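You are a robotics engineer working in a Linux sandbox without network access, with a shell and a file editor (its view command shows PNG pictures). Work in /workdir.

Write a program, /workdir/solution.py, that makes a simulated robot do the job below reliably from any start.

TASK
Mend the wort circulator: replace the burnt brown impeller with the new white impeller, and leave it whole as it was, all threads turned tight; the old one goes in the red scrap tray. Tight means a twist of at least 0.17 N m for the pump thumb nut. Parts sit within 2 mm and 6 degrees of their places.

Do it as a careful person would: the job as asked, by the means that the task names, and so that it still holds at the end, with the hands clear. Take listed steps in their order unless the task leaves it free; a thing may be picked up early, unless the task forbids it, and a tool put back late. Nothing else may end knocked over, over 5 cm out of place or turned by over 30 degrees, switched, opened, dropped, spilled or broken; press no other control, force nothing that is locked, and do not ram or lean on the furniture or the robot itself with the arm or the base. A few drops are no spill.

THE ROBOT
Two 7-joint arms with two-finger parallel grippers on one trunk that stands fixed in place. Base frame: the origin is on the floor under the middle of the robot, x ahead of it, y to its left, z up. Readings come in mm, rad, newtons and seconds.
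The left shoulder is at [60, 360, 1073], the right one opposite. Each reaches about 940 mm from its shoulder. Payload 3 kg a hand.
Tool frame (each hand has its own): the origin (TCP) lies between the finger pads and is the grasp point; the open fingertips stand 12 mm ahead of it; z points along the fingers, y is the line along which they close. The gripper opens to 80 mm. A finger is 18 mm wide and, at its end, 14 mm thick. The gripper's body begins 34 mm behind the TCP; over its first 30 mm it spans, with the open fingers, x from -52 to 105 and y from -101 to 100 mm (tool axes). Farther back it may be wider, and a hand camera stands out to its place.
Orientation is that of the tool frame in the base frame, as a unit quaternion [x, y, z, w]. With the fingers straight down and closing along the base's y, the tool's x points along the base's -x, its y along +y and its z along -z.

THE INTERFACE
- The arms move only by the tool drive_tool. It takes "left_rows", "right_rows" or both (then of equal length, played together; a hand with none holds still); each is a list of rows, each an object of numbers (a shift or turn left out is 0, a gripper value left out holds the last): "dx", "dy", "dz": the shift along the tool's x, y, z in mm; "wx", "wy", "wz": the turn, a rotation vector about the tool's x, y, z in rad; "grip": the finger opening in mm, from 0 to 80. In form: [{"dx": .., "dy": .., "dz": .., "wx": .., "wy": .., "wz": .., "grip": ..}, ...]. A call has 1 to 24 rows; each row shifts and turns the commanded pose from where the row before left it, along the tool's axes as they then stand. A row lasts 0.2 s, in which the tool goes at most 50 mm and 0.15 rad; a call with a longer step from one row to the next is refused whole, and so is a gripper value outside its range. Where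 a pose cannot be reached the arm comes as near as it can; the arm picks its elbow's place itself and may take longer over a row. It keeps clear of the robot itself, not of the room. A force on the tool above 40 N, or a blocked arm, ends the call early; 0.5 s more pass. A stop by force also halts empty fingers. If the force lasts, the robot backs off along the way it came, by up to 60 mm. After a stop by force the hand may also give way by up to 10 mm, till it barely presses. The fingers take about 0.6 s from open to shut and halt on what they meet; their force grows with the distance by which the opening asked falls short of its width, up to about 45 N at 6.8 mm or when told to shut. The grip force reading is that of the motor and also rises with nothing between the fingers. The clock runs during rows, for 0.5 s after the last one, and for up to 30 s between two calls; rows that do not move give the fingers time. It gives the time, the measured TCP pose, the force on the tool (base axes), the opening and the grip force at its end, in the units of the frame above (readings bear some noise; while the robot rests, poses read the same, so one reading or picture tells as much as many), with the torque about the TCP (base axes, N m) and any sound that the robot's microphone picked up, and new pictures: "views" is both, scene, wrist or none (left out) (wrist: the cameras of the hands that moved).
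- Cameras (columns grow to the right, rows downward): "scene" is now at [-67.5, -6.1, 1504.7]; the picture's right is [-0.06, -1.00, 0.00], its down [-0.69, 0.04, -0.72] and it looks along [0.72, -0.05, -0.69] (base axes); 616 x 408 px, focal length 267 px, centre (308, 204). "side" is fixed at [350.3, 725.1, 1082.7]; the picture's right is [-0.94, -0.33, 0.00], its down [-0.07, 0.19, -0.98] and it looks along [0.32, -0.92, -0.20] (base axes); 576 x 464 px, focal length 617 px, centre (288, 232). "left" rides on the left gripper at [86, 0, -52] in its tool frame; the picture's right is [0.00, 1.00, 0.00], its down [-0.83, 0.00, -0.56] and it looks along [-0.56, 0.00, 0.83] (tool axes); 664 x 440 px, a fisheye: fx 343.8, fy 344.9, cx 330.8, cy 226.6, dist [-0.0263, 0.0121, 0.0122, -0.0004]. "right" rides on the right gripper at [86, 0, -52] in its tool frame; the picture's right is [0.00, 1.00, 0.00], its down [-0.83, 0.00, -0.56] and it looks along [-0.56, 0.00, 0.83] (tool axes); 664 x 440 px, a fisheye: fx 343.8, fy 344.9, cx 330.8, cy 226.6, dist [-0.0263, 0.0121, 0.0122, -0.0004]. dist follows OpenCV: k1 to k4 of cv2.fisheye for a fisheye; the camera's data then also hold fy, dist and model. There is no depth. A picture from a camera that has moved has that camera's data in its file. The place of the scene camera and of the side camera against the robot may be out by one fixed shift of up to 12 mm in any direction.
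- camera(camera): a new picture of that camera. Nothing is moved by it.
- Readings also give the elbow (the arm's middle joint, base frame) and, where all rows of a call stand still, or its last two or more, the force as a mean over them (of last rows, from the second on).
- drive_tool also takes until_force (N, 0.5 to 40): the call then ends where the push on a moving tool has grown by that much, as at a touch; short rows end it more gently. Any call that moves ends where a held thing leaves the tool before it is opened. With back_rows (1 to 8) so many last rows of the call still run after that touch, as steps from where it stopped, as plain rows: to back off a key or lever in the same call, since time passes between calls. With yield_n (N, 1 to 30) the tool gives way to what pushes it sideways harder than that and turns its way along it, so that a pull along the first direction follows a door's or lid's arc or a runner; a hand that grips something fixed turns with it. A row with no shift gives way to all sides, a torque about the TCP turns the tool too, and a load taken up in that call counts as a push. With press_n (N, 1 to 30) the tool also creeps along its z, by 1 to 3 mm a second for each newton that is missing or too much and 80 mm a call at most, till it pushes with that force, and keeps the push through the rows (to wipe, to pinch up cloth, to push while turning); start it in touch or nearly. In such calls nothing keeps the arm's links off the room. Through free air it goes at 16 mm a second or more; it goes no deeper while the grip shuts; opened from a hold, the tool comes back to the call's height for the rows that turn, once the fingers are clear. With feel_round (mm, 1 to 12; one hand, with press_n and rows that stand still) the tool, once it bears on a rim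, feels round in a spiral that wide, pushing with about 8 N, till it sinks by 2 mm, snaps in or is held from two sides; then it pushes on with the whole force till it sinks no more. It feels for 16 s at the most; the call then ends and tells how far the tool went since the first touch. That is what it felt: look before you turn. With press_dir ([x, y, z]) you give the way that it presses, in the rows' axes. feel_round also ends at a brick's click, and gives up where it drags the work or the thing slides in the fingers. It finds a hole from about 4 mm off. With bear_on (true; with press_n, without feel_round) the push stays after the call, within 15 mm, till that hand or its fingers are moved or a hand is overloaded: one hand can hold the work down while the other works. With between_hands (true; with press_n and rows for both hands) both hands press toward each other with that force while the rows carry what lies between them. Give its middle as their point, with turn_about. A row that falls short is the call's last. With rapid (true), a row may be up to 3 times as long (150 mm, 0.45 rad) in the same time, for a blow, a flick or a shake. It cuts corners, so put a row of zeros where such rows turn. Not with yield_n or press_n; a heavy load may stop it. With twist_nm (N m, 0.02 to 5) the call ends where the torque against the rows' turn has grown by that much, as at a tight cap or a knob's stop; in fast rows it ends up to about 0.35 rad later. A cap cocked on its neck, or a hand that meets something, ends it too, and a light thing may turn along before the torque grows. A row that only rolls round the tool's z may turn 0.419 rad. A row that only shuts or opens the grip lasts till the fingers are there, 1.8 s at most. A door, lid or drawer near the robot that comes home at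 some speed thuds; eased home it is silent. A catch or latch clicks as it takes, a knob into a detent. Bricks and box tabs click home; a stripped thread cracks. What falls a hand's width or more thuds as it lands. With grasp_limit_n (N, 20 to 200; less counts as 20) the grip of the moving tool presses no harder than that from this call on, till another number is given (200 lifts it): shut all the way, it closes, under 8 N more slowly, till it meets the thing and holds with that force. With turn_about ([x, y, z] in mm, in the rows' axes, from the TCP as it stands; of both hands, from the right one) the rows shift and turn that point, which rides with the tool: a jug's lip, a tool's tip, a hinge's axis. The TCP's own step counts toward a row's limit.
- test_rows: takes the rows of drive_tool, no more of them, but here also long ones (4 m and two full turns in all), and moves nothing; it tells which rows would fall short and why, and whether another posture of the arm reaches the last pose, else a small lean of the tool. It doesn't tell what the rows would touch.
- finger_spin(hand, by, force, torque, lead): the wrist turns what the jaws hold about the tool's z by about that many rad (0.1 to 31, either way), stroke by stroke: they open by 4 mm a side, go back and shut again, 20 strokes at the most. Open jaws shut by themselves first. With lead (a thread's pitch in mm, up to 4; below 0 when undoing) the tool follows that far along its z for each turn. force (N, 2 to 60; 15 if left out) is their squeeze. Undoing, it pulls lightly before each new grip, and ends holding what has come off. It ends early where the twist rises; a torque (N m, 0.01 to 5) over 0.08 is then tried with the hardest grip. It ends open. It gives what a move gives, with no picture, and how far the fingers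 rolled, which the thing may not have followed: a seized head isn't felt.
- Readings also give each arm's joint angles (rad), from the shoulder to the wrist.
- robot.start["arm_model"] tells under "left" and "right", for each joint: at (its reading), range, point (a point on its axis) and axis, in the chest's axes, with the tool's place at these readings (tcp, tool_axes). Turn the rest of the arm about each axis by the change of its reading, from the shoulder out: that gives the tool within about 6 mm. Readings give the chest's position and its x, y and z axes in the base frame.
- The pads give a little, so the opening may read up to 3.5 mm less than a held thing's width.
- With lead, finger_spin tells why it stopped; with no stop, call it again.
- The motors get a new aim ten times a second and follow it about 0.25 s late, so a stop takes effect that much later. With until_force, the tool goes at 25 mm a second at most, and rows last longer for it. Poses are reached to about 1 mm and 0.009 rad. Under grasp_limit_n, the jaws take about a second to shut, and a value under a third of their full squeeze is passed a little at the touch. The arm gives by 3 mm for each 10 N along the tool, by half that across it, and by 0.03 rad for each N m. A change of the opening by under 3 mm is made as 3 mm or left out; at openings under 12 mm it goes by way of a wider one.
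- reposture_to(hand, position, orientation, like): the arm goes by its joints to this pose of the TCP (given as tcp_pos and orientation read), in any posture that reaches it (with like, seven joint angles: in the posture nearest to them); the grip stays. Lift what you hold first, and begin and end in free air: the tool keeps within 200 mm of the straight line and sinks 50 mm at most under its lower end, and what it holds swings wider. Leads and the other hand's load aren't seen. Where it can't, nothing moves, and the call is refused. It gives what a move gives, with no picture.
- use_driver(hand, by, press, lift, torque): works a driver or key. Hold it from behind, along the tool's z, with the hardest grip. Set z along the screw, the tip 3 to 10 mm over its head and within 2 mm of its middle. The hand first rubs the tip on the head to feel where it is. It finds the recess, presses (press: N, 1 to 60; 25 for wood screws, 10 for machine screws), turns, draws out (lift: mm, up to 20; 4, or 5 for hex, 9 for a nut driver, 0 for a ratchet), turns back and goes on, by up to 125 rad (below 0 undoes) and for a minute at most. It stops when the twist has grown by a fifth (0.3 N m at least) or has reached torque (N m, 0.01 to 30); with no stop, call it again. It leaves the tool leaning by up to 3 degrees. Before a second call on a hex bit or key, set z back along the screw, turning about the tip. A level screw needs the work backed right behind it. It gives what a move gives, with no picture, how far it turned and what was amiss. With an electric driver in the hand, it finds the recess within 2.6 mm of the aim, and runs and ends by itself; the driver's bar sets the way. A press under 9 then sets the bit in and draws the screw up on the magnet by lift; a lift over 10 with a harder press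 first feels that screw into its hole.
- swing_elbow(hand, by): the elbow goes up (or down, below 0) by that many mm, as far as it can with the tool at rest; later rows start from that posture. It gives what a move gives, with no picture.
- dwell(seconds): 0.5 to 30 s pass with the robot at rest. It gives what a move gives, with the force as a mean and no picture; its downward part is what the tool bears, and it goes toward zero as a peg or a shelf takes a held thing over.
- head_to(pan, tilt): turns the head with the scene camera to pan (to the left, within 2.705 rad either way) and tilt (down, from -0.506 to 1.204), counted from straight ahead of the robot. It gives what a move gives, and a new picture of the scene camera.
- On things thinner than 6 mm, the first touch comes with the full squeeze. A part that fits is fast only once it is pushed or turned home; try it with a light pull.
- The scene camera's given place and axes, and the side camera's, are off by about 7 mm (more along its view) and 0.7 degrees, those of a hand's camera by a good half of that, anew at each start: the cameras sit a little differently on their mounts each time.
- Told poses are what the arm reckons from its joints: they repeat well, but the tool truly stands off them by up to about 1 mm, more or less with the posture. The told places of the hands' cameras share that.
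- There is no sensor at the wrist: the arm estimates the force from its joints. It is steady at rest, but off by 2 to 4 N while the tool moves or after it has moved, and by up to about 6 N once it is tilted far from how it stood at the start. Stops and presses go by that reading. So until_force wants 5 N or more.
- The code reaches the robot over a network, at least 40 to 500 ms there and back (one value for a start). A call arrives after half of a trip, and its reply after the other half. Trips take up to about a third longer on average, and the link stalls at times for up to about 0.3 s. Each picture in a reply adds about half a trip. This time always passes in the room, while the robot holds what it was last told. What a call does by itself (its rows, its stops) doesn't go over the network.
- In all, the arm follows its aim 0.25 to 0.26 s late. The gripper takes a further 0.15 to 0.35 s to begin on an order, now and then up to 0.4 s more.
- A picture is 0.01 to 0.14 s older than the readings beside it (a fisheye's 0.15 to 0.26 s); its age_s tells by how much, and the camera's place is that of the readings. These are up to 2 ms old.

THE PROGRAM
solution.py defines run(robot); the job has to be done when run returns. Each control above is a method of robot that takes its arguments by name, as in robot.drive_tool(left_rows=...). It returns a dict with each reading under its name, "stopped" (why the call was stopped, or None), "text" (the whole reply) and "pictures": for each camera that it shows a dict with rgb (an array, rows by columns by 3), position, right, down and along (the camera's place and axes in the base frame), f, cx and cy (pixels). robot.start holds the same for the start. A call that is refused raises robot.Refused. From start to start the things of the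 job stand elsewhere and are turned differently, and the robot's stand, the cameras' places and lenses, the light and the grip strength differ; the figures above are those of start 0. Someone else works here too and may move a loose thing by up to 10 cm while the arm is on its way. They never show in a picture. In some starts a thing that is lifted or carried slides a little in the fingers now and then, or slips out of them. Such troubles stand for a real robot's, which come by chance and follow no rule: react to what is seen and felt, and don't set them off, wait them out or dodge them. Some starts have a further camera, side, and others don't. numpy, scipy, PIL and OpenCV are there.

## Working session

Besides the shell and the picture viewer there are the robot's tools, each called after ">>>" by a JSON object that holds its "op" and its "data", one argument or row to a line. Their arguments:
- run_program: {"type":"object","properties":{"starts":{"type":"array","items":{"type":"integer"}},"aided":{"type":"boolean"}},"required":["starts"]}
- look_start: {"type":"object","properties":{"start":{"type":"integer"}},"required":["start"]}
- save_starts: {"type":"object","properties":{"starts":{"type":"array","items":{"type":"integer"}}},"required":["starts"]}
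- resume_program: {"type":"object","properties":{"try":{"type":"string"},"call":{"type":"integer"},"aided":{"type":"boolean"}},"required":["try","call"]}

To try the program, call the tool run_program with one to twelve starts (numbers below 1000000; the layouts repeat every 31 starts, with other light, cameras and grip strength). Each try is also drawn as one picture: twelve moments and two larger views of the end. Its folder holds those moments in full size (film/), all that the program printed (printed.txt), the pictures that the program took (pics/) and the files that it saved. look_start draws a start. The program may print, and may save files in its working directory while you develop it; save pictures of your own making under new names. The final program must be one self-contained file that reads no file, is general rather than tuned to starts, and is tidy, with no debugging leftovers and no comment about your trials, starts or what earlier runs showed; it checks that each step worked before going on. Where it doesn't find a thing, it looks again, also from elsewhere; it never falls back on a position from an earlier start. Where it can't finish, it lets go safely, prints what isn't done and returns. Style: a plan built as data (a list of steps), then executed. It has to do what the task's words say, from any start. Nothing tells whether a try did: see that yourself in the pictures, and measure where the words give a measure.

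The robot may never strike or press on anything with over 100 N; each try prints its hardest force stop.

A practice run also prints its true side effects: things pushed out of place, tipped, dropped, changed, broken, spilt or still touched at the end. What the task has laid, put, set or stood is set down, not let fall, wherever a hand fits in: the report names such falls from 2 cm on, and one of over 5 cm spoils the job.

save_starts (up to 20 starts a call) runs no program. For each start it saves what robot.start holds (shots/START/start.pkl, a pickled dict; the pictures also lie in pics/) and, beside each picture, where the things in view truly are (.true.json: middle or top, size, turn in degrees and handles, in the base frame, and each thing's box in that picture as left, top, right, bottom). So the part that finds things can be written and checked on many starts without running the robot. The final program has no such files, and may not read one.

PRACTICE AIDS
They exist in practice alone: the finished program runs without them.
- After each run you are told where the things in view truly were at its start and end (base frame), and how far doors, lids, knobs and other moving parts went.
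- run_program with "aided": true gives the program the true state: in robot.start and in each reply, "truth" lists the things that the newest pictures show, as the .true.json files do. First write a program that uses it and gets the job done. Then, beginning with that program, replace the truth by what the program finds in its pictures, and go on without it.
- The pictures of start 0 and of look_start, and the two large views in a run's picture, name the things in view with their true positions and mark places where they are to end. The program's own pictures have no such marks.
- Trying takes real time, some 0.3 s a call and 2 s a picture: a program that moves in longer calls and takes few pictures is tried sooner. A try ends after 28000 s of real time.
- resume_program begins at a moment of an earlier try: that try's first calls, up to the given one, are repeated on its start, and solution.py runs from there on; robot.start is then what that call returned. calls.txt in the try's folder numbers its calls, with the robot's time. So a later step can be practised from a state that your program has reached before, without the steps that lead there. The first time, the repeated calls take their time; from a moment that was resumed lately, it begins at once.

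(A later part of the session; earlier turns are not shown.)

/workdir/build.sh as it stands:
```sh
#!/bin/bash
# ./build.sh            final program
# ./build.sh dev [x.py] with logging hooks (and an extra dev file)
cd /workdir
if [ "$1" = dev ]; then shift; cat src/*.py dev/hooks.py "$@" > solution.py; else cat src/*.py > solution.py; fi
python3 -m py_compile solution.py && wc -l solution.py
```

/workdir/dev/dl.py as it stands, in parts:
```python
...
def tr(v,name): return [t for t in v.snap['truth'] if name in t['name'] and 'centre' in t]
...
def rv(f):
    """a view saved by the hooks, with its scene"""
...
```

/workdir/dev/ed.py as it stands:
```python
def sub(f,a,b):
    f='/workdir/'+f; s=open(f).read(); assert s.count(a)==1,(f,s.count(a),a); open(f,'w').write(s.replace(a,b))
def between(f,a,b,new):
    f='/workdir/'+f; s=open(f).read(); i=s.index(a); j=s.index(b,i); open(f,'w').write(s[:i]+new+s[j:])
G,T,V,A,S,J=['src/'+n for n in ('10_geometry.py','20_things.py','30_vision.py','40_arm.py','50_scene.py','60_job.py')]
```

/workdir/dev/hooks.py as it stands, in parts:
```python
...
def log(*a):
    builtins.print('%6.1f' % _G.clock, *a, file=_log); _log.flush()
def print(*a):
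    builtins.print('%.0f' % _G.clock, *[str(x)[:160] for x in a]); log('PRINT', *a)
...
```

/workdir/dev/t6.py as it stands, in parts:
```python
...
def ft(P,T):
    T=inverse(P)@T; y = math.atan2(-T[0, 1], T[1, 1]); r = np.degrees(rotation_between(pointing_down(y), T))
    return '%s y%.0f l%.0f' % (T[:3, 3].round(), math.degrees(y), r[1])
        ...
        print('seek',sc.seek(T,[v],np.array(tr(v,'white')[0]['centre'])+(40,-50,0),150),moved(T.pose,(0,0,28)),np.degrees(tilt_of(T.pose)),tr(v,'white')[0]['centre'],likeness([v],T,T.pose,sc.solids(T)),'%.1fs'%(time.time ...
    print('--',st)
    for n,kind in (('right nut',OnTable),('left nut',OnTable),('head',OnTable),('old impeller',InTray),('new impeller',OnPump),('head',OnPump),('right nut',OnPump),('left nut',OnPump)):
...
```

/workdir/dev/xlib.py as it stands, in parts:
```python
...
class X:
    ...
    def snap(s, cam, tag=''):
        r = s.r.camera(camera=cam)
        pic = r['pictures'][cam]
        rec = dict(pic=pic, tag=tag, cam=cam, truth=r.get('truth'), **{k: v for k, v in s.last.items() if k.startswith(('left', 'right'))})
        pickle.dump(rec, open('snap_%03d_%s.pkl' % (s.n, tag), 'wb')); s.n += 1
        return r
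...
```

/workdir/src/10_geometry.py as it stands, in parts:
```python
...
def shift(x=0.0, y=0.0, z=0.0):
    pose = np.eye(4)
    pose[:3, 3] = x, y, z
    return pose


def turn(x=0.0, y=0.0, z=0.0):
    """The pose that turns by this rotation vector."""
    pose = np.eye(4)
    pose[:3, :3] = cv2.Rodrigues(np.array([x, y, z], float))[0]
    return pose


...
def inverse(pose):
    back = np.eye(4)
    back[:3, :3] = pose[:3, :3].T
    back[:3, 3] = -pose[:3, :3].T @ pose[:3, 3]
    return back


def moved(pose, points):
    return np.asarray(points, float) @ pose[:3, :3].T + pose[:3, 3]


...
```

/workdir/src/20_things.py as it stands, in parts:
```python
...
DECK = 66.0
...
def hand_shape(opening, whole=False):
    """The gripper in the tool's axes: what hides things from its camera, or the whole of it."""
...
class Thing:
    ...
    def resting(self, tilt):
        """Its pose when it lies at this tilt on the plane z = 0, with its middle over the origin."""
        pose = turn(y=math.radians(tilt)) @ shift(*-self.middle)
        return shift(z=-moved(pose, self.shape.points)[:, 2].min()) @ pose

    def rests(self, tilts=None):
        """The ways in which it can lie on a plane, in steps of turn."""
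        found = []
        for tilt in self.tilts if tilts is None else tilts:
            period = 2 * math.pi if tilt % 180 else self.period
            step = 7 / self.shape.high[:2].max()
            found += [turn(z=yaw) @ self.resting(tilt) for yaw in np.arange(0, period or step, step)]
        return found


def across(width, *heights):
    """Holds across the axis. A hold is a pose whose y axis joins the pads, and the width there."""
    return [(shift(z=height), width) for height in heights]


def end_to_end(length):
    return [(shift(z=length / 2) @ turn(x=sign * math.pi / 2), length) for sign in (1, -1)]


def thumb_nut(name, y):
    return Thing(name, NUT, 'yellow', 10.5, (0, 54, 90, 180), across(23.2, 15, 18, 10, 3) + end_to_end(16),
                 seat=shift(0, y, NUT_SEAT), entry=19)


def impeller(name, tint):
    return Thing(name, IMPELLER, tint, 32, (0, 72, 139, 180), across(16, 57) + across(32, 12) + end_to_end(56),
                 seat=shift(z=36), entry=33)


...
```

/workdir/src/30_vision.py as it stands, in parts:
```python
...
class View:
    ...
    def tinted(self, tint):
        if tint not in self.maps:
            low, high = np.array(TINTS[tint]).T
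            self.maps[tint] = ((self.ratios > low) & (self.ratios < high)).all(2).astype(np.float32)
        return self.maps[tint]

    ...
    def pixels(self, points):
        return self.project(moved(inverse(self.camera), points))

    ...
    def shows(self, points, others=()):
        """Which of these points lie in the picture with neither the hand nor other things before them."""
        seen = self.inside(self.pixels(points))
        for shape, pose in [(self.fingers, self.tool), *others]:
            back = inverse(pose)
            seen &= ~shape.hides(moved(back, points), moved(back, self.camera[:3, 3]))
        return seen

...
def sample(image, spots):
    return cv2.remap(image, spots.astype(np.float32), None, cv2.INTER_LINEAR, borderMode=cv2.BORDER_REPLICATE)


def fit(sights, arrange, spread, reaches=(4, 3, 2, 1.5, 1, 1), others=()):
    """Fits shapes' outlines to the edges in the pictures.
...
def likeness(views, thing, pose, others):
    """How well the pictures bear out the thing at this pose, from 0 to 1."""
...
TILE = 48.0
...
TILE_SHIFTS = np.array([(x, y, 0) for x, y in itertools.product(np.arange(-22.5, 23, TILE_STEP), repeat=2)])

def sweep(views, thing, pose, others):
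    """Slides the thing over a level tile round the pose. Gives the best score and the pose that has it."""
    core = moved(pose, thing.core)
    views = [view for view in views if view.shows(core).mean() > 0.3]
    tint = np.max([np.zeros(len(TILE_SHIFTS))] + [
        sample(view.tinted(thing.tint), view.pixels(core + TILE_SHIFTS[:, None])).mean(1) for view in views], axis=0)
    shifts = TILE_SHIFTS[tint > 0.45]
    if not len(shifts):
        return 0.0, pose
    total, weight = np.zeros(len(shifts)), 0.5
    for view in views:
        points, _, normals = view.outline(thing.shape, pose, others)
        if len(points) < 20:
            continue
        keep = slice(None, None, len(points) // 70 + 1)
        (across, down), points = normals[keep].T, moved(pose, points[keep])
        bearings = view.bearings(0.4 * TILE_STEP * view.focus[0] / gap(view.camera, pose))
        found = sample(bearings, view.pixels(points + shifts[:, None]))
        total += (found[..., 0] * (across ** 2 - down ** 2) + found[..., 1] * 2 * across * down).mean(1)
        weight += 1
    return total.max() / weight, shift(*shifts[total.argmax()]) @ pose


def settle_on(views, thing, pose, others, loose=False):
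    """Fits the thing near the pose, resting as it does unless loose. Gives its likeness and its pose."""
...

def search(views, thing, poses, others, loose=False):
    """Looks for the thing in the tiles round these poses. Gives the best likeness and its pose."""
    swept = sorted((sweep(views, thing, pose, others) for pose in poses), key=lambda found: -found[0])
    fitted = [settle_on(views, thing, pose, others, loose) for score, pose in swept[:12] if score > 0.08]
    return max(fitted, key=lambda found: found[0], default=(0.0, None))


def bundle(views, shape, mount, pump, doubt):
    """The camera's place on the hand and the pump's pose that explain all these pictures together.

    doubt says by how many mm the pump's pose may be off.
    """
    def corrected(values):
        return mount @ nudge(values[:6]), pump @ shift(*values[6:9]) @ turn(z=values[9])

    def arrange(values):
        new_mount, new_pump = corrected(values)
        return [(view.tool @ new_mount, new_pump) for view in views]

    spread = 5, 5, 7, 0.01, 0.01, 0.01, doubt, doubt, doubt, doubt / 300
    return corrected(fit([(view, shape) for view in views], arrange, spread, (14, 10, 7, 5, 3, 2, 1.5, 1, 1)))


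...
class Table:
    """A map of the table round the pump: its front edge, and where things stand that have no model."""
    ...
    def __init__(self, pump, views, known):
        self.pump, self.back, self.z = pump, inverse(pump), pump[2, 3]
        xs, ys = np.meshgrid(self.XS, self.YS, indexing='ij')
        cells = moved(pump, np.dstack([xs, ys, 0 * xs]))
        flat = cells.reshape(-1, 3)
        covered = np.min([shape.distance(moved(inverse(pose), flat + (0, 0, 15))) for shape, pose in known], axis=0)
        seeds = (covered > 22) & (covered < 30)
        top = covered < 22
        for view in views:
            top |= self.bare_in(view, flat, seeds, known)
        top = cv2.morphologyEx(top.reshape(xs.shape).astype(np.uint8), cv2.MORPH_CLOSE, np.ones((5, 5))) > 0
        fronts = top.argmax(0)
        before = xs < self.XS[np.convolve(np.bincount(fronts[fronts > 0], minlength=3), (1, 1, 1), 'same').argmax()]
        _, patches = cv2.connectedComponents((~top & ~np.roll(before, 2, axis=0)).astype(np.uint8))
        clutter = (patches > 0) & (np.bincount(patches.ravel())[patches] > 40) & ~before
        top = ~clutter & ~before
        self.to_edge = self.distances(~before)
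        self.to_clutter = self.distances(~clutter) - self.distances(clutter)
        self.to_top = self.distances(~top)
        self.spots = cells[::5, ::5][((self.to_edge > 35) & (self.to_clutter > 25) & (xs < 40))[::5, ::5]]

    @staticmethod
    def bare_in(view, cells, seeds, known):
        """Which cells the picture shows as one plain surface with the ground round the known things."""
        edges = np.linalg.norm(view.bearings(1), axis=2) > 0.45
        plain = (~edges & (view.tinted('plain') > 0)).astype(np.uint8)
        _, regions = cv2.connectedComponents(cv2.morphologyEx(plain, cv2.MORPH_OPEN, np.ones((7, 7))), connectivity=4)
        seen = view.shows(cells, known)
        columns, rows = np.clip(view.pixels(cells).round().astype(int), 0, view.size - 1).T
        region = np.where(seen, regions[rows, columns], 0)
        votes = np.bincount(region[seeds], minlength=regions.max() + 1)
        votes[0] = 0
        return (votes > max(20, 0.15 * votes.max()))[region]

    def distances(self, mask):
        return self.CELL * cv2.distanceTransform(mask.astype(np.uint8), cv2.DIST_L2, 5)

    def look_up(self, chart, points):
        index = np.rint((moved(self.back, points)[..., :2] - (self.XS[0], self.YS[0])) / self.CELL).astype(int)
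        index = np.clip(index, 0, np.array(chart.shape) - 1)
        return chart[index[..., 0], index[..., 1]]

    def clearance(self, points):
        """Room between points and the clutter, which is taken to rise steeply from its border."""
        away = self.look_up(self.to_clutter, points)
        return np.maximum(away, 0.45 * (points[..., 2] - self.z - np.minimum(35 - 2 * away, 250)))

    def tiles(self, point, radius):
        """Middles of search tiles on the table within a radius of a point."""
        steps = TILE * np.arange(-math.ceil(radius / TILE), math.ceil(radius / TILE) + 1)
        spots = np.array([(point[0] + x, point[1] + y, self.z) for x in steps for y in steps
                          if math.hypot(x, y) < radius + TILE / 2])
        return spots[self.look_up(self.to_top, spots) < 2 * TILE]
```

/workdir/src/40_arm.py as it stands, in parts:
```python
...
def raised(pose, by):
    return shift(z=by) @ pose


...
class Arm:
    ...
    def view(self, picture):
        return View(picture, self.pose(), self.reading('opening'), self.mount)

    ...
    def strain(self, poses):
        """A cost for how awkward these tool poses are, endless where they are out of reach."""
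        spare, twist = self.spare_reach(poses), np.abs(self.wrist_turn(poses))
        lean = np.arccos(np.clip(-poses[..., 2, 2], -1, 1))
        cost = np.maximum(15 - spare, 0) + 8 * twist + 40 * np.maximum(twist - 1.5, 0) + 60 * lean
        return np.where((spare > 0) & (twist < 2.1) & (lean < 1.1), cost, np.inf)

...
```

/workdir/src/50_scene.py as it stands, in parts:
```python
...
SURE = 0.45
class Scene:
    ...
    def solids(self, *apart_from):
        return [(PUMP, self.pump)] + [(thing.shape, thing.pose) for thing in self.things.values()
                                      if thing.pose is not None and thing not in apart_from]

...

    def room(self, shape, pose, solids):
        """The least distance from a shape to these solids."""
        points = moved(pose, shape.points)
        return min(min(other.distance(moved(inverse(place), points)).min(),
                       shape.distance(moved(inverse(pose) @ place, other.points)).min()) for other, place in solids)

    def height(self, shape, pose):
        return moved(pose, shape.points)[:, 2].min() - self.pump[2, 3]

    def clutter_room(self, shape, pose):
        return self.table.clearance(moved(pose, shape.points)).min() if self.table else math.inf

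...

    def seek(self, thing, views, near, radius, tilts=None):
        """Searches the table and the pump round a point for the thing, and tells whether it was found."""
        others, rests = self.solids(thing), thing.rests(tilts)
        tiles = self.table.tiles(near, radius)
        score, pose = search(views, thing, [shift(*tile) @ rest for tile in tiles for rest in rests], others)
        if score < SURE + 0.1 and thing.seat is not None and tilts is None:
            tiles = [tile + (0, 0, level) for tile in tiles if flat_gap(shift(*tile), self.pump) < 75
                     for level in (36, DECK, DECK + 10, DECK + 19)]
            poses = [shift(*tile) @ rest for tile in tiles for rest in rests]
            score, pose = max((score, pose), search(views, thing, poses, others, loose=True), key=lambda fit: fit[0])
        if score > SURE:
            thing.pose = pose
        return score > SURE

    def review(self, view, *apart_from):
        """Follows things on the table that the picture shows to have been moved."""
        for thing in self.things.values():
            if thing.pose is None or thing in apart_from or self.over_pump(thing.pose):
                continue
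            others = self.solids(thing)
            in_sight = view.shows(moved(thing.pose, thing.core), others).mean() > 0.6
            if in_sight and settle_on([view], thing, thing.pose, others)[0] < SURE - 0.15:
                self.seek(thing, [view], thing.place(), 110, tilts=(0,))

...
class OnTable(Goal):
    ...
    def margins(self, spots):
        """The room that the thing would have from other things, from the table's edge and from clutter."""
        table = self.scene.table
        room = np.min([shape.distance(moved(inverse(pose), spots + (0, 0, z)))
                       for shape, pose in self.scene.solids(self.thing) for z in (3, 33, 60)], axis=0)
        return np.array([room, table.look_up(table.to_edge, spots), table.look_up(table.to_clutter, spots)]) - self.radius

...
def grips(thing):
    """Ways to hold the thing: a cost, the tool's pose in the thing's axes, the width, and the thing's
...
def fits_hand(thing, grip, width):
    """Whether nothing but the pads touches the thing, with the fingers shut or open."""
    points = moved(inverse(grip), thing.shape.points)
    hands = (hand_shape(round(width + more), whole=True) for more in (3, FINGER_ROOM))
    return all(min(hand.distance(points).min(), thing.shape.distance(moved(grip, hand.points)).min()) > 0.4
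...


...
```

```bash
cd /workdir; python3 - <<'E'
exec(open('/workdir/dev/ed.py').read())
between(V,"def sweep(","    total, weight =",'''def sweep(views, thing, pose, shifts, others):
    """Slides the thing from the pose by these shifts. Gives the best score and the pose that has it."""
    core = moved(pose, thing.core)
    views = [view for view in views if view.shows(core).mean() > 0.3]
    tint = np.max([np.zeros(len(shifts))] + [
        sample(view.tinted(thing.tint), view.pixels(core + shifts[:, None])).mean(1) for view in views], axis=0)
    shifts = shifts[tint > 0.45]
    if not len(shifts):
        return 0.0, pose
''')
between(V,"def search(","def bundle(",'''def search(views, thing, rests, tiles, others, loose=False):
    """Tries these ways of resting on each tile, a middle and its shifts. Gives likenesses with their poses."""
    swept = [sweep(views, thing, shift(*middle) @ rest, shifts, others) for middle, shifts in tiles for rest in rests]
    swept.sort(key=lambda found: -found[0])
    return [settle_on(views, thing, pose, others, loose) for score, pose in swept[:12] if score > 0.08]


''')
s=open('/workdir/'+V).read()
i=s.index("\n    def tiles(self, point, radius):"); s=s[:i]
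s=s.replace("        self.to_top = self.distances(~top)\n","").replace("        top = ~clutter & ~before\n","")
open('/workdir/'+V,'w').write(s)
between(S,"    def seek(","    def review(",'''    def tiles(self, thing, near, radius, level):
        """Search tiles round a point, with the spots in each where the thing could rest at this level."""
        steps, others = TILE * np.arange(-math.ceil(radius / TILE), math.ceil(radius / TILE) + 1), self.solids(thing)
        for x, y in itertools.product(steps, steps):
            middle = np.array([near[0] + x, near[1] + y, self.pump[2, 3] + level])
            spots = middle + TILE_SHIFTS
            below, above = (self.distance(spots + (0, 0, z), others) for z in (0, thing.middle[2]))
            if level:
                free = below < thing.shape.high[0]
            else:
                free = (self.table.look_up(self.table.to_edge, spots) > 0) & (self.table.clearance(spots) > -9)
            if math.hypot(x, y) < radius + TILE / 2 and (free & (above > 2)).any():
                yield middle, TILE_SHIFTS[free & (above > 2)]

    def could_rest(self, thing, pose):
        """Whether the thing would lie on something at this pose, and not inside anything."""
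        nearest = self.distance(moved(pose, thing.shape.points), self.solids(thing)).min()
        return -5 < min(nearest, self.height(thing.shape, pose)) < 5

    def seek(self, thing, views, near, radius, upright=False):
        """Searches round a point for the thing: on the table, then on the pump. Tells whether it was found."""
        others = self.solids(thing)
        for levels in [(0,)] + ([] if upright or thing.seat is None else [(DECK, DECK + 9, DECK + 19)]):
            tiles = [tile for level in levels for tile in self.tiles(thing, near, radius, level)]
            fits = [(score, pose) for tilt in ((0,) if upright else thing.tilts)
                    for score, pose in search(views, thing, thing.rests(tilt), tiles, others, loose=any(levels))
                    if self.could_rest(thing, pose)]
            if any(levels):
                fits += [settle_on(views, thing, raised(self.pump @ thing.seat, z), others, loose=True)
                         for z in range(0, thing.entry + 3, 4)]
            score, pose = max(fits, key=lambda fit: fit[0], default=(0.0, None))
            if score > SURE:
                thing.pose = pose
                return True
        return False

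''')
sub(S,"110, tilts=(0,))","110, upright=True)")
sub(S,"    def room(self, shape, pose, solids):",'''    @staticmethod
    def distance(points, solids):
        return np.min([shape.distance(moved(inverse(pose), points)) for shape, pose in solids], axis=0)

    def room(self, shape, pose, solids):''')
between(S,"        points = moved(pose, shape.points)\n        return min(min(other","    def height(",'''        theirs = np.vstack([moved(place, other.points) for other, place in solids])
        return min(self.distance(moved(pose, shape.points), solids).min(), self.distance(theirs, [(shape, pose)]).min())

''')
between(S,"        room = np.min([shape.distance(moved(inverse(pose), spots","        return np.array([room,","""        room = np.min([self.scene.distance(spots + (0, 0, z), self.scene.solids(self.thing)) for z in (3, 33, 60)], 0)
""")
between(T,"    def rests(","def across(",'''    def rests(self, tilt):
        """The ways in which it can lie on a plane at this tilt, in steps of turn."""
        period = 2 * math.pi if tilt % 180 else self.period
        step = 7 / self.shape.high[:2].max()
        return [turn(z=yaw) @ self.resting(tilt) for yaw in np.arange(0, period or step, step)]


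''')
s=open('/workdir/'+J).read().replace("tilts=(0,))","upright=True)"); open('/workdir/'+J,'w').write(s)
E
python3 dev/t6.py 8 9 13 | grep -E "seek|new imp"
```

```text
seek True [ 669.56 -134.37  769.21] 72.03820890600906 [670.0, -136.0, 768.0] 0.527274730674851 8.3s
new impeller OnPump  right [ -60. -112.   32.] y56 l12 -> [ 0.  0. 93.] y-0 l-60 cost 70 0.6s
seek True [539.23 -90.56 768.49] 72.84130169309303 [540.0, -90.0, 768.0] 0.6518457263816292 6.2s
new impeller OnPump  right [-171. -114.   33.] y56 l-37 -> [ 0.  0. 93.] y-45 l36 cost 51 0.6s
seek True [ 807.3  -315.03  768.36] 70.43654855456815 [809.0, -315.0, 768.0] 0.5900705441801025 4.3s
new impeller NO PLAN
```

```bash
cd /workdir; cat > dev/t9.py <<'E'
_s=open('/workdir/dev/t6.py').read(); exec(_s[:_s.index("    print('--',st)")])
T=sc.things['new impeller']; arm=arms[0]
print((inverse(P)@T.pose)[:3,2])
rows=[]
for cost,grip,w,stances in grips(T):
    for s in stances:
        tool=s@grip
        if not np.isfinite(arm.strain(tool)): continue
        hand=hand_shape(round(w+16),whole=True); h=sc.height(hand,tool)
        if h<1.2: continue
        rows.append((sc.clutter_room(hand,tool),w,fits_hand(T,grip,w),h,ft(P,tool)))
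for r in sorted(rows,reverse=True)[:14]: print(np.round(r[0]),r[1:3],round(r[3]),r[4])
E
python3 dev/t9.py 13
```

```text
seek True [ 807.3  -315.03  768.36] 70.43654855456815 [809.0, -315.0, 768.0] 0.5900705441801025 4.3s
[0.17 0.93 0.33]
-32.0 (32, True) 8 [  59. -331.   23.] y80 l-32
-32.0 (32, True) 8 [  59. -331.   23.] y-100 l32
-32.0 (32, True) 8 [  59. -331.   23.] y80 l-26
-32.0 (32, True) 8 [  59. -331.   23.] y-100 l26
-33.0 (32, True) 8 [  59. -331.   23.] y-100 l38
-34.0 (32, True) 3 [  60. -330.   18.] y80 l-32
-34.0 (32, True) 3 [  60. -330.   18.] y-100 l32
-34.0 (32, True) 3 [  60. -330.   18.] y80 l-26
-34.0 (32, True) 3 [  60. -330.   18.] y-100 l26
-35.0 (32, True) 8 [  59. -331.   23.] y-100 l44
-35.0 (16, True) 23 [  67. -290.   38.] y80 l-26
-35.0 (16, True) 23 [  67. -290.   38.] y-100 l26
-36.0 (32, True) 3 [  60. -330.   18.] y-100 l38
-36.0 (16, True) 23 [  67. -290.   38.] y80 l-32
```

```bash
cd /workdir; python3 - <<'E'
exec(open('/workdir/dev/ed.py').read())
between(T,"def end_to_end(","def thumb_nut(",'''def end_to_end(length, *offsets):
    return [(shift(offset, 0, length / 2) @ turn(x=sign * math.pi / 2), length) for offset in offsets for sign in (1, -1)]


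''')
sub(T,"end_to_end(16)","end_to_end(16, 0)")
sub(T,"end_to_end(56)","end_to_end(56, -5, 5)")
E
python3 dev/t9.py 13 | head -8;  python3 dev/t6.py 13 | grep -E "seek|new imp"; ./build.sh dev
```

```text
seek True [ 807.3  -315.03  768.36] 70.43654855456815 [809.0, -315.0, 768.0] 0.5900705441801025 4.4s
[0.17 0.93 0.33]
30.0 (56, True) 3 [  62. -318.   33.] y-10 l-12
30.0 (56, True) 3 [  62. -318.   33.] y-10 l-12
28.0 (56, True) 2 [  62. -318.   33.] y-10 l-36
28.0 (56, True) 2 [  62. -318.   33.] y-10 l-36
27.0 (56, True) 2 [  62. -318.   33.] y-10 l-30
27.0 (56, True) 2 [  62. -318.   33.] y-10 l-30
seek True [ 807.3  -315.03  768.36] 70.43654855456815 [809.0, -315.0, 768.0] 0.5900705441801025 4.4s
new impeller OnTable right [  62. -318.   33.] y-10 l-6 -> [-97. -26.  34.] y30 l-6 cost 87 2.4s
new impeller OnPump  right [-112.    1.   33.] y120 l60 -> [ 0.  0. 93.] y30 l-12 cost 14 0.9s
1580 solution.py
```

```bash
cd /workdir; cat > dev/an.py <<'E'
import sys,glob,re
for d in sorted(glob.glob('/workdir/runs/'+sys.argv[1]+'*'),key=lambda d:(d.split('/')[-1][:3],int(d.split('start')[-1]))):
    print('##',d.split('/')[-1]); step=''; shown=''
    for l in open(d+'/log.txt'):
        l=l.rstrip()
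        if '===' in l: step=l.split('===')[1].strip(); continue
        odd=any(k in l for k in ('PRINT','False','passed its limit','feel_round','heard','Trace','Error','test_rows','blocked')) or (' seek' in l and 'look over' not in step) or 'calibrated left' in l
        m=re.search(r'err \[([^\]]*)\]',l)
        if m and 'tray' not in l and max(abs(float(x)) for x in m.group(1).split())>2.2: odd=True
        m=re.search(r'load .* moved \[([^\]]*)\] \[([^\]]*)\] agree (\S+)',l)
        if m and (max(abs(float(x)) for x in (m.group(1)+' '+m.group(2)).split())>2.2 or float(m.group(3))<0.5): odd=True
        m=re.search(r'confirm .* True \[ *(\d+) +(\d+)',l)
        if m and max(map(int,m.groups()))<56: odd=True
        if odd and 'Done:' not in l:
            if step!=shown: print('  -',step); shown=step
            l=re.sub(r'STOP stopped in row (\d+) \(\w+ hand\): ',r'STOP\1 ',l); l=re.sub(r' +',' ',l)
            print('   ',l[:int(sys.argv[2]) if len(sys.argv)>2 else 170])
E
```

```text
(no output)
```

>>> {"op": "run_program", "data": {
  "starts": [1,2,3,4,5,6,7,8,9,10,11,12],
  "aided": true
}}

```text
start 1: the program ran to its end; ended at 582 s after 314 calls; force stops 0; side effects: none; picture: runs/019_start1/film.png
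truly, at the start (base frame, mm): white impeller middle [668.0, -240.0, 773.0], turned -69.0 degrees; steel pump head middle [681.0, -100.0, 837.0], turned -90.0 degrees; pump thumb nut middle [695.0, -48.0, 825.0], turned -90.0 degrees; pump thumb nut middle [695.0, -152.0, 825.0], turned -90.0 degrees; red scrap tray top [722.0, 80.0, 749.0], turned -132.0 degrees; red scrap tray middle [722.0, 80.0, 760.0], turned -132.0 degrees; clamp carton middle [890.0, 200.0, 760.0], turned -96.0 degrees; washer carton middle [905.0, 115.0, 756.0], turned -82.0 degrees; cleaning powder tub middle [980.0, 45.0, 782.0], turned -90.0 degrees; grease tin middle [975.0, 210.0, 762.0], turned -90.0 degrees; seal pot middle [990.0, 130.0, 767.0], turned -90.0 degrees
truly, at the end (base frame, mm): white impeller middle [668.0, -240.0, 773.0], turned -69.0 degrees; steel pump head middle [681.0, -100.0, 837.0], turned -90.0 degrees; pump thumb nut middle [695.0, -48.0, 825.0], turned -90.0 degrees; pump thumb nut middle [695.0, -152.0, 825.0], turned -90.0 degrees; red scrap tray top [722.0, 80.0, 749.0], turned -132.0 degrees
67 look over the table: the tray is nowhere to be seen
138 look over the table: the tray is nowhere to be seen
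205 look over the table: the tray is nowhere to be seen
275 look over the table: the tray is nowhere to be seen
344 look over the table: the tray is nowhere to be seen
417 look over the table: the tray is nowhere to be seen
494 look over the table: the tray is nowhere to be seen
571 look over the table: the tray is nowhere to be seen
582 Stopped: the tray is nowhere to be seen. Not done: look over the table; unscrew the right nut; set the right nut aside; unscrew the left nut; set the left nut aside; set the head aside; put the old impeller in t

start 2: the program ran to its end; ended at 634 s after 314 calls; force stops 0; side effects: none; picture: runs/019_start2/film.png
truly, at the start (base frame, mm): white impeller middle [658.0, -180.0, 773.0], turned -92.0 degrees; steel pump head middle [681.0, -50.0, 837.0], turned -90.0 degrees; pump thumb nut middle [695.0, 2.0, 825.0], turned -90.0 degrees; pump thumb nut middle [695.0, -102.0, 825.0], turned -90.0 degrees; red scrap tray top [637.0, 127.0, 749.0], turned -96.0 degrees; red scrap tray middle [637.0, 127.0, 760.0], turned -96.0 degrees; leaflet middle [914.0, -271.0, 878.0], turned -94.0 degrees
truly, at the end (base frame, mm): white impeller middle [658.0, -180.0, 773.0], turned -92.0 degrees; steel pump head middle [681.0, -50.0, 837.0], turned -90.0 degrees; pump thumb nut middle [695.0, 2.0, 825.0], turned -90.0 degrees; pump thumb nut middle [695.0, -102.0, 825.0], turned -90.0 degrees; red scrap tray top [637.0, 127.0, 749.0], turned -96.0 degrees
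74 look over the table: the tray is nowhere to be seen
152 look over the table: the tray is nowhere to be seen
228 look over the table: the tray is nowhere to be seen
304 look over the table: the tray is nowhere to be seen
380 look over the table: the tray is nowhere to be seen
459 look over the table: the tray is nowhere to be seen
541 look over the table: the tray is nowhere to be seen
623 look over the table: the tray is nowhere to be seen
634 Stopped: the tray is nowhere to be seen. Not done: look over the table; unscrew the right nut; set the right nut aside; unscrew the left nut; set the left nut aside; set the head aside; put the old impeller in t

start 3: the program ran to its end; ended at 552 s after 314 calls; force stops 0; side effects: none; picture: runs/019_start3/film.png
truly, at the start (base frame, mm): white impeller middle [686.0, -221.0, 773.0], turned -169.0 degrees; steel pump head middle [731.0, 0.0, 837.0], turned -90.0 degrees; pump thumb nut middle [745.0, 52.0, 825.0], turned -90.0 degrees; pump thumb nut middle [745.0, -52.0, 825.0], turned -90.0 degrees; red scrap tray top [807.0, 148.0, 749.0], turned -125.0 degrees; red scrap tray middle [807.0, 148.0, 760.0], turned -125.0 degrees; leaflet middle [941.0, -202.0, 878.0], turned -97.0 degrees
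truly, at the end (base frame, mm): white impeller middle [686.0, -221.0, 773.0], turned -169.0 degrees; steel pump head middle [731.0, 0.0, 837.0], turned -90.0 degrees; pump thumb nut middle [745.0, 52.0, 825.0], turned -90.0 degrees; pump thumb nut middle [745.0, -52.0, 825.0], turned -90.0 degrees; red scrap tray top [807.0, 148.0, 749.0], turned -125.0 degrees
62 look over the table: the tray is nowhere to be seen
128 look over the table: the tray is nowhere to be seen
195 look over the table: the tray is nowhere to be seen
260 look over the table: the tray is nowhere to be seen
329 look over the table: the tray is nowhere to be seen
395 look over the table: the tray is nowhere to be seen
468 look over the table: the tray is nowhere to be seen
540 look over the table: the tray is nowhere to be seen
552 Stopped: the tray is nowhere to be seen. Not done: look over the table; unscrew the right nut; set the right nut aside; unscrew the left nut; set the left nut aside; set the head aside; put the old impeller in t

start 4: the program ran to its end; ended at 585 s after 314 calls; force stops 0; side effects: none; picture: runs/019_start4/film.png
truly, at the start (base frame, mm): white impeller middle [710.0, -309.0, 773.0], turned -109.0 degrees; steel pump head middle [681.0, 0.0, 837.0], turned -90.0 degrees; pump thumb nut middle [695.0, 52.0, 825.0], turned -90.0 degrees; pump thumb nut middle [695.0, -52.0, 825.0], turned -90.0 degrees; red scrap tray top [749.0, 156.0, 749.0], turned -99.0 degrees; leaflet middle [900.0, -232.0, 878.0], turned -90.0 degrees
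truly, at the end (base frame, mm): white impeller middle [710.0, -309.0, 773.0], turned -109.0 degrees; steel pump head middle [681.0, 0.0, 837.0], turned -90.0 degrees; pump thumb nut middle [695.0, 52.0, 825.0], turned -90.0 degrees; pump thumb nut middle [695.0, -52.0, 825.0], turned -90.0 degrees; red scrap tray top [749.0, 156.0, 749.0], turned -99.0 degrees
65 look over the table: the tray is nowhere to be seen
135 look over the table: the tray is nowhere to be seen
205 look over the table: the tray is nowhere to be seen
275 look over the table: the tray is nowhere to be seen
346 look over the table: the tray is nowhere to be seen
418 look over the table: the tray is nowhere to be seen
496 look over the table: the tray is nowhere to be seen
573 look over the table: the tray is nowhere to be seen
584 Stopped: the tray is nowhere to be seen. Not done: look over the table; unscrew the right nut; set the right nut aside; unscrew the left nut; set the left nut aside; set the head aside; put the old impeller in t

start 5: the program ran to its end; ended at 546 s after 314 calls; force stops 0; side effects: none; picture: runs/019_start5/film.png
truly, at the start (base frame, mm): white impeller middle [543.0, -557.0, 773.0], turned -73.0 degrees; steel pump head middle [517.0, -446.0, 837.0], turned -135.0 degrees; pump thumb nut middle [564.0, -419.0, 825.0], turned -135.0 degrees; pump thumb nut middle [490.0, -493.0, 825.0], turned -135.0 degrees; red scrap tray top [589.0, -285.0, 749.0], turned -109.0 degrees
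truly, at the end (base frame, mm): white impeller middle [543.0, -557.0, 773.0], turned -73.0 degrees; steel pump head middle [517.0, -446.0, 837.0], turned -135.0 degrees; pump thumb nut middle [564.0, -419.0, 825.0], turned -135.0 degrees; pump thumb nut middle [490.0, -493.0, 825.0], turned -135.0 degrees; red scrap tray top [589.0, -285.0, 749.0], turned -109.0 degrees; red scrap tray middle [589.0, -285.0, 760.0], turned -109.0 degrees
61 look over the table: the tray is nowhere to be seen
125 look over the table: the tray is nowhere to be seen
187 look over the table: the tray is nowhere to be seen
256 look over the table: the tray is nowhere to be seen
323 look over the table: the tray is nowhere to be seen
390 look over the table: the tray is nowhere to be seen
464 look over the table: the tray is nowhere to be seen
534 look over the table: the tray is nowhere to be seen
546 Stopped: the tray is nowhere to be seen. Not done: look over the table; unscrew the right nut; set the right nut aside; unscrew the left nut; set the left nut aside; set the head aside; put the old impeller in t

start 6: the program ran to its end; ended at 595 s after 314 calls; force stops 0; side effects: none; picture: runs/019_start6/film.png
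truly, at the start (base frame, mm): white impeller middle [667.0, -198.0, 773.0], turned -87.0 degrees; steel pump head middle [681.0, -50.0, 837.0], turned -90.0 degrees; pump thumb nut middle [695.0, 2.0, 825.0], turned -90.0 degrees; pump thumb nut middle [695.0, -102.0, 825.0], turned -90.0 degrees; red scrap tray top [772.0, 153.0, 749.0], turned -104.0 degrees; red scrap tray middle [772.0, 153.0, 760.0], turned -104.0 degrees
truly, at the end (base frame, mm): white impeller middle [667.0, -198.0, 773.0], turned -87.0 degrees; steel pump head middle [681.0, -50.0, 837.0], turned -90.0 degrees; pump thumb nut middle [695.0, 2.0, 825.0], turned -90.0 degrees; pump thumb nut middle [695.0, -102.0, 825.0], turned -90.0 degrees; red scrap tray top [772.0, 153.0, 749.0], turned -104.0 degrees
69 look over the table: the tray is nowhere to be seen
140 look over the table: the tray is nowhere to be seen
210 look over the table: the tray is nowhere to be seen
283 look over the table: the tray is nowhere to be seen
355 look over the table: the tray is nowhere to be seen
426 look over the table: the tray is nowhere to be seen
505 look over the table: the tray is nowhere to be seen
584 look over the table: the tray is nowhere to be seen
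595 Stopped: the tray is nowhere to be seen. Not done: look over the table; unscrew the right nut; set the right nut aside; unscrew the left nut; set the left nut aside; set the head aside; put the old impeller in t

start 7: the program ran to its end; ended at 634 s after 314 calls; force stops 0; side effects: none; picture: runs/019_start7/film.png
truly, at the start (base frame, mm): white impeller middle [592.0, 12.0, 773.0], turned -33.0 degrees; steel pump head middle [681.0, 0.0, 837.0], turned -90.0 degrees; pump thumb nut middle [695.0, 52.0, 825.0], turned -90.0 degrees; pump thumb nut middle [695.0, -52.0, 825.0], turned -90.0 degrees; red scrap tray top [696.0, 214.0, 749.0], turned -117.0 degrees; red scrap tray middle [696.0, 214.0, 760.0], turned -117.0 degrees; clamp carton middle [890.0, 300.0, 760.0], turned -96.0 degrees
truly, at the end (base frame, mm): white impeller middle [592.0, 12.0, 773.0], turned -33.0 degrees; steel pump head middle [681.0, 0.0, 837.0], turned -90.0 degrees; pump thumb nut middle [695.0, 52.0, 825.0], turned -90.0 degrees; pump thumb nut middle [695.0, -52.0, 825.0], turned -90.0 degrees; red scrap tray top [696.0, 214.0, 749.0], turned -117.0 degrees
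68 look over the table: the tray is nowhere to be seen
142 look over the table: the tray is nowhere to be seen
220 look over the table: the tray is nowhere to be seen
300 look over the table: the tray is nowhere to be seen
376 look over the table: the tray is nowhere to be seen
459 look over the table: the tray is nowhere to be seen
541 look over the table: the tray is nowhere to be seen
621 look over the table: the tray is nowhere to be seen
634 Stopped: the tray is nowhere to be seen. Not done: look over the table; unscrew the right nut; set the right nut aside; unscrew the left nut; set the left nut aside; set the head aside; put the old impeller in t

start 8: the program ran to its end; ended at 610 s after 314 calls; force stops 0; side effects: none; picture: runs/019_start8/film.png
truly, at the start (base frame, mm): white impeller middle [764.0, -324.0, 773.0], turned -120.0 degrees; steel pump head middle [731.0, 0.0, 837.0], turned -90.0 degrees; pump thumb nut middle [745.0, 52.0, 825.0], turned -90.0 degrees; pump thumb nut middle [745.0, -52.0, 825.0], turned -90.0 degrees; red scrap tray top [744.0, 245.0, 749.0], turned -76.0 degrees; red scrap tray middle [744.0, 245.0, 760.0], turned -76.0 degrees
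truly, at the end (base frame, mm): white impeller middle [764.0, -324.0, 773.0], turned -120.0 degrees; steel pump head middle [731.0, 0.0, 837.0], turned -90.0 degrees; pump thumb nut middle [745.0, 52.0, 825.0], turned -90.0 degrees; pump thumb nut middle [745.0, -52.0, 825.0], turned -90.0 degrees; red scrap tray top [744.0, 245.0, 749.0], turned -76.0 degrees
69 look over the table: the tray is nowhere to be seen
142 look over the table: the tray is nowhere to be seen
213 look over the table: the tray is nowhere to be seen
286 look over the table: the tray is nowhere to be seen
360 look over the table: the tray is nowhere to be seen
441 look over the table: the tray is nowhere to be seen
521 look over the table: the tray is nowhere to be seen
599 look over the table: the tray is nowhere to be seen
610 Stopped: the tray is nowhere to be seen. Not done: look over the table; unscrew the right nut; set the right nut aside; unscrew the left nut; set the left nut aside; set the head aside; put the old impeller in t

start 9: the program ran to its end; ended at 596 s after 314 calls; force stops 0; side effects: none; picture: runs/019_start9/film.png
truly, at the start (base frame, mm): white impeller middle [579.0, -50.0, 773.0], turned -157.0 degrees; steel pump head middle [681.0, 0.0, 837.0], turned -90.0 degrees; pump thumb nut middle [695.0, 52.0, 825.0], turned -90.0 degrees; pump thumb nut middle [695.0, -52.0, 825.0], turned -90.0 degrees; red scrap tray top [726.0, 163.0, 749.0], turned 168.0 degrees; leaflet middle [862.0, -242.0, 878.0], turned -91.0 degrees; red scrap tray middle [726.0, 163.0, 760.0], turned 168.0 degrees
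truly, at the end (base frame, mm): white impeller middle [579.0, -50.0, 773.0], turned -157.0 degrees; steel pump head middle [681.0, 0.0, 837.0], turned -90.0 degrees; pump thumb nut middle [695.0, 52.0, 825.0], turned -90.0 degrees; pump thumb nut middle [695.0, -52.0, 825.0], turned -90.0 degrees; red scrap tray top [726.0, 163.0, 749.0], turned 168.0 degrees
67 look over the table: the tray is nowhere to be seen
140 look over the table: the tray is nowhere to be seen
209 look over the table: the tray is nowhere to be seen
283 look over the table: the tray is nowhere to be seen
356 look over the table: the tray is nowhere to be seen
430 look over the table: the tray is nowhere to be seen
508 look over the table: the tray is nowhere to be seen
585 look over the table: the tray is nowhere to be seen
596 Stopped: the tray is nowhere to be seen. Not done: look over the table; unscrew the right nut; set the right nut aside; unscrew the left nut; set the left nut aside; set the head aside; put the old impeller in t

start 10: the program ran to its end; ended at 510 s after 314 calls; force stops 0; side effects: none; picture: runs/019_start10/film.png
truly, at the start (base frame, mm): white impeller middle [656.0, -315.0, 773.0], turned 62.0 degrees; steel pump head middle [731.0, -100.0, 837.0], turned -90.0 degrees; pump thumb nut middle [745.0, -48.0, 825.0], turned -90.0 degrees; pump thumb nut middle [745.0, -152.0, 825.0], turned -90.0 degrees; red scrap tray top [814.0, 107.0, 749.0], turned -82.0 degrees; red scrap tray middle [814.0, 107.0, 760.0], turned -82.0 degrees
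truly, at the end (base frame, mm): white impeller middle [656.0, -315.0, 773.0], turned 62.0 degrees; steel pump head middle [731.0, -100.0, 837.0], turned -90.0 degrees; pump thumb nut middle [745.0, -48.0, 825.0], turned -90.0 degrees; pump thumb nut middle [745.0, -152.0, 825.0], turned -90.0 degrees; red scrap tray top [814.0, 107.0, 749.0], turned -82.0 degrees
57 look over the table: the tray is nowhere to be seen
118 look over the table: the tray is nowhere to be seen
177 look over the table: the tray is nowhere to be seen
240 look over the table: the tray is nowhere to be seen
304 look over the table: the tray is nowhere to be seen
366 look over the table: the tray is nowhere to be seen
434 look over the table: the tray is nowhere to be seen
499 look over the table: the tray is nowhere to be seen
510 Stopped: the tray is nowhere to be seen. Not done: look over the table; unscrew the right nut; set the right nut aside; unscrew the left nut; set the left nut aside; set the head aside; put the old impeller in t

start 11: the program ran to its end; ended at 578 s after 314 calls; force stops 0; side effects: none; picture: runs/019_start11/film.png
truly, at the start (base frame, mm): white impeller middle [622.0, -232.0, 773.0], turned -154.0 degrees; steel pump head middle [681.0, -100.0, 837.0], turned -90.0 degrees; pump thumb nut middle [695.0, -48.0, 825.0], turned -90.0 degrees; pump thumb nut middle [695.0, -152.0, 825.0], turned -90.0 degrees; red scrap tray top [627.0, 91.0, 749.0], turned -65.0 degrees; red scrap tray middle [627.0, 91.0, 760.0], turned -65.0 degrees; clamp carton middle [890.0, 200.0, 760.0], turned -96.0 degrees
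truly, at the end (base frame, mm): white impeller middle [622.0, -232.0, 773.0], turned -154.0 degrees; steel pump head middle [681.0, -100.0, 837.0], turned -90.0 degrees; pump thumb nut middle [695.0, -48.0, 825.0], turned -90.0 degrees; pump thumb nut middle [695.0, -152.0, 825.0], turned -90.0 degrees; red scrap tray top [627.0, 91.0, 749.0], turned -65.0 degrees
70 look over the table: the tray is nowhere to be seen
140 look over the table: the tray is nowhere to be seen
207 look over the table: the tray is nowhere to be seen
277 look over the table: the tray is nowhere to be seen
346 look over the table: the tray is nowhere to be seen
418 look over the table: the tray is nowhere to be seen
493 look over the table: the tray is nowhere to be seen
568 look over the table: the tray is nowhere to be seen
578 Stopped: the tray is nowhere to be seen. Not done: look over the table; unscrew the right nut; set the right nut aside; unscrew the left nut; set the left nut aside; set the head aside; put the old impeller in t

start 12: the program ran to its end; ended at 552 s after 314 calls; force stops 0; side effects: none; picture: runs/019_start12/film.png
truly, at the start (base frame, mm): white impeller middle [704.0, -321.0, 773.0], turned -152.0 degrees; steel pump head middle [731.0, 0.0, 837.0], turned -90.0 degrees; pump thumb nut middle [745.0, 52.0, 825.0], turned -90.0 degrees; pump thumb nut middle [745.0, -52.0, 825.0], turned -90.0 degrees; red scrap tray top [657.0, 260.0, 749.0], turned -96.0 degrees; red scrap tray middle [657.0, 260.0, 760.0], turned -96.0 degrees; leaflet middle [963.0, -224.0, 878.0], turned -90.0 degrees; clamp carton middle [940.0, 300.0, 760.0], turned -96.0 degrees
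truly, at the end (base frame, mm): white impeller middle [704.0, -321.0, 773.0], turned -152.0 degrees; steel pump head middle [731.0, 0.0, 837.0], turned -90.0 degrees; pump thumb nut middle [745.0, 52.0, 825.0], turned -90.0 degrees; pump thumb nut middle [745.0, -52.0, 825.0], turned -90.0 degrees; red scrap tray top [657.0, 260.0, 749.0], turned -96.0 degrees
62 look over the table: the tray is nowhere to be seen
127 look over the table: the tray is nowhere to be seen
193 look over the table: the tray is nowhere to be seen
264 look over the table: the tray is nowhere to be seen
332 look over the table: the tray is nowhere to be seen
395 look over the table: the tray is nowhere to be seen
468 look over the table: the tray is nowhere to be seen
543 look over the table: the tray is nowhere to be seen
552 Stopped: the tray is nowhere to be seen. Not done: look over the table; unscrew the right nut; set the right nut aside; unscrew the left nut; set the left nut aside; set the head aside; put the old impeller in t
```

```bash
cd /workdir; python3 - <<'E'
exec(open('/workdir/dev/ed.py').read())
sub(S,"""                free = (self.table.look_up(self.table.to_edge, spots) > 0) & (self.table.clearance(spots) > -9)
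""","""                mapped_as_clutter = 100 if thing.pose is None else 0
                free = self.table.look_up(self.table.to_clutter, spots) > -8 - mapped_as_clutter
                free &= self.table.look_up(self.table.to_edge, spots) > 0
""")
E
cat > dev/t10.py <<'E'
exec(open('/workdir/dev/dl.py').read())
for d in sorted(glob.glob('runs/019_start*')):
    last=rv(d+'/v010.pkl'); sc=last.scene
    vs=[rv(d+'/v%03d.pkl'%n) for n in range(2,10)]
    for v in vs: v.camera=v.tool@last.snap['mount']
    out=[]
    for n,key in (('tray','tray'),('new impeller','white')):
        sc.table=Table(sc.pump,vs,sc.solids()); T=sc.things[n]; t0=time.time()
        ok=sc.seek(T,vs[:3],sc.pump[:3,3],480,upright=True)
        t=[x for v in vs for x in tr(v,key)][0]
        out.append('%s %s %.2f %.0fs'%(ok,ok and (T.pose[:2,3]-t['centre'][:2]).round(1),ok and likeness(vs[:3],T,T.pose,sc.solids(T)),time.time()-t0))
    print(d,*out)
E
python3 dev/t10.py; rm -rf runs/019_start*/pics; ./build.sh dev
```

```text
runs/019_start1 True [2.9 1.5] 0.80 15s True [-0.3  0.1] 0.72 4s
runs/019_start10 True [-0.   0.8] 0.83 15s True [-0.1 -0.4] 0.76 3s
runs/019_start11 True [-2.   1.4] 0.77 13s True [-1.2  0.1] 0.77 3s
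runs/019_start12 True [0.1 1.7] 0.74 13s True [-0.7  0.3] 0.74 3s
runs/019_start2 True [-0.5  0.9] 0.76 14s True [-0.6 -0.5] 0.78 3s
runs/019_start3 True [0.3 0.7] 0.82 14s True [-0.4 -0.2] 0.78 3s
runs/019_start4 True [-0.2 -0.8] 0.78 14s True [-0.2 -2.1] 0.74 3s
runs/019_start5 True [0.8 0.1] 0.73 13s True [-0.3 -0.3] 0.66 3s
runs/019_start6 True [1.1 2. ] 0.79 13s True [0.4 0.8] 0.75 3s
runs/019_start7 True [0.7 1. ] 0.81 15s True [-0.3  0.3] 0.77 3s
runs/019_start8 True [-1.4  2.1] 0.82 14s True [0.2 1.4] 0.72 3s
runs/019_start9 True [0.9 0.8] 0.87 14s True [-1.   0.3] 0.81 3s
1582 solution.py
```

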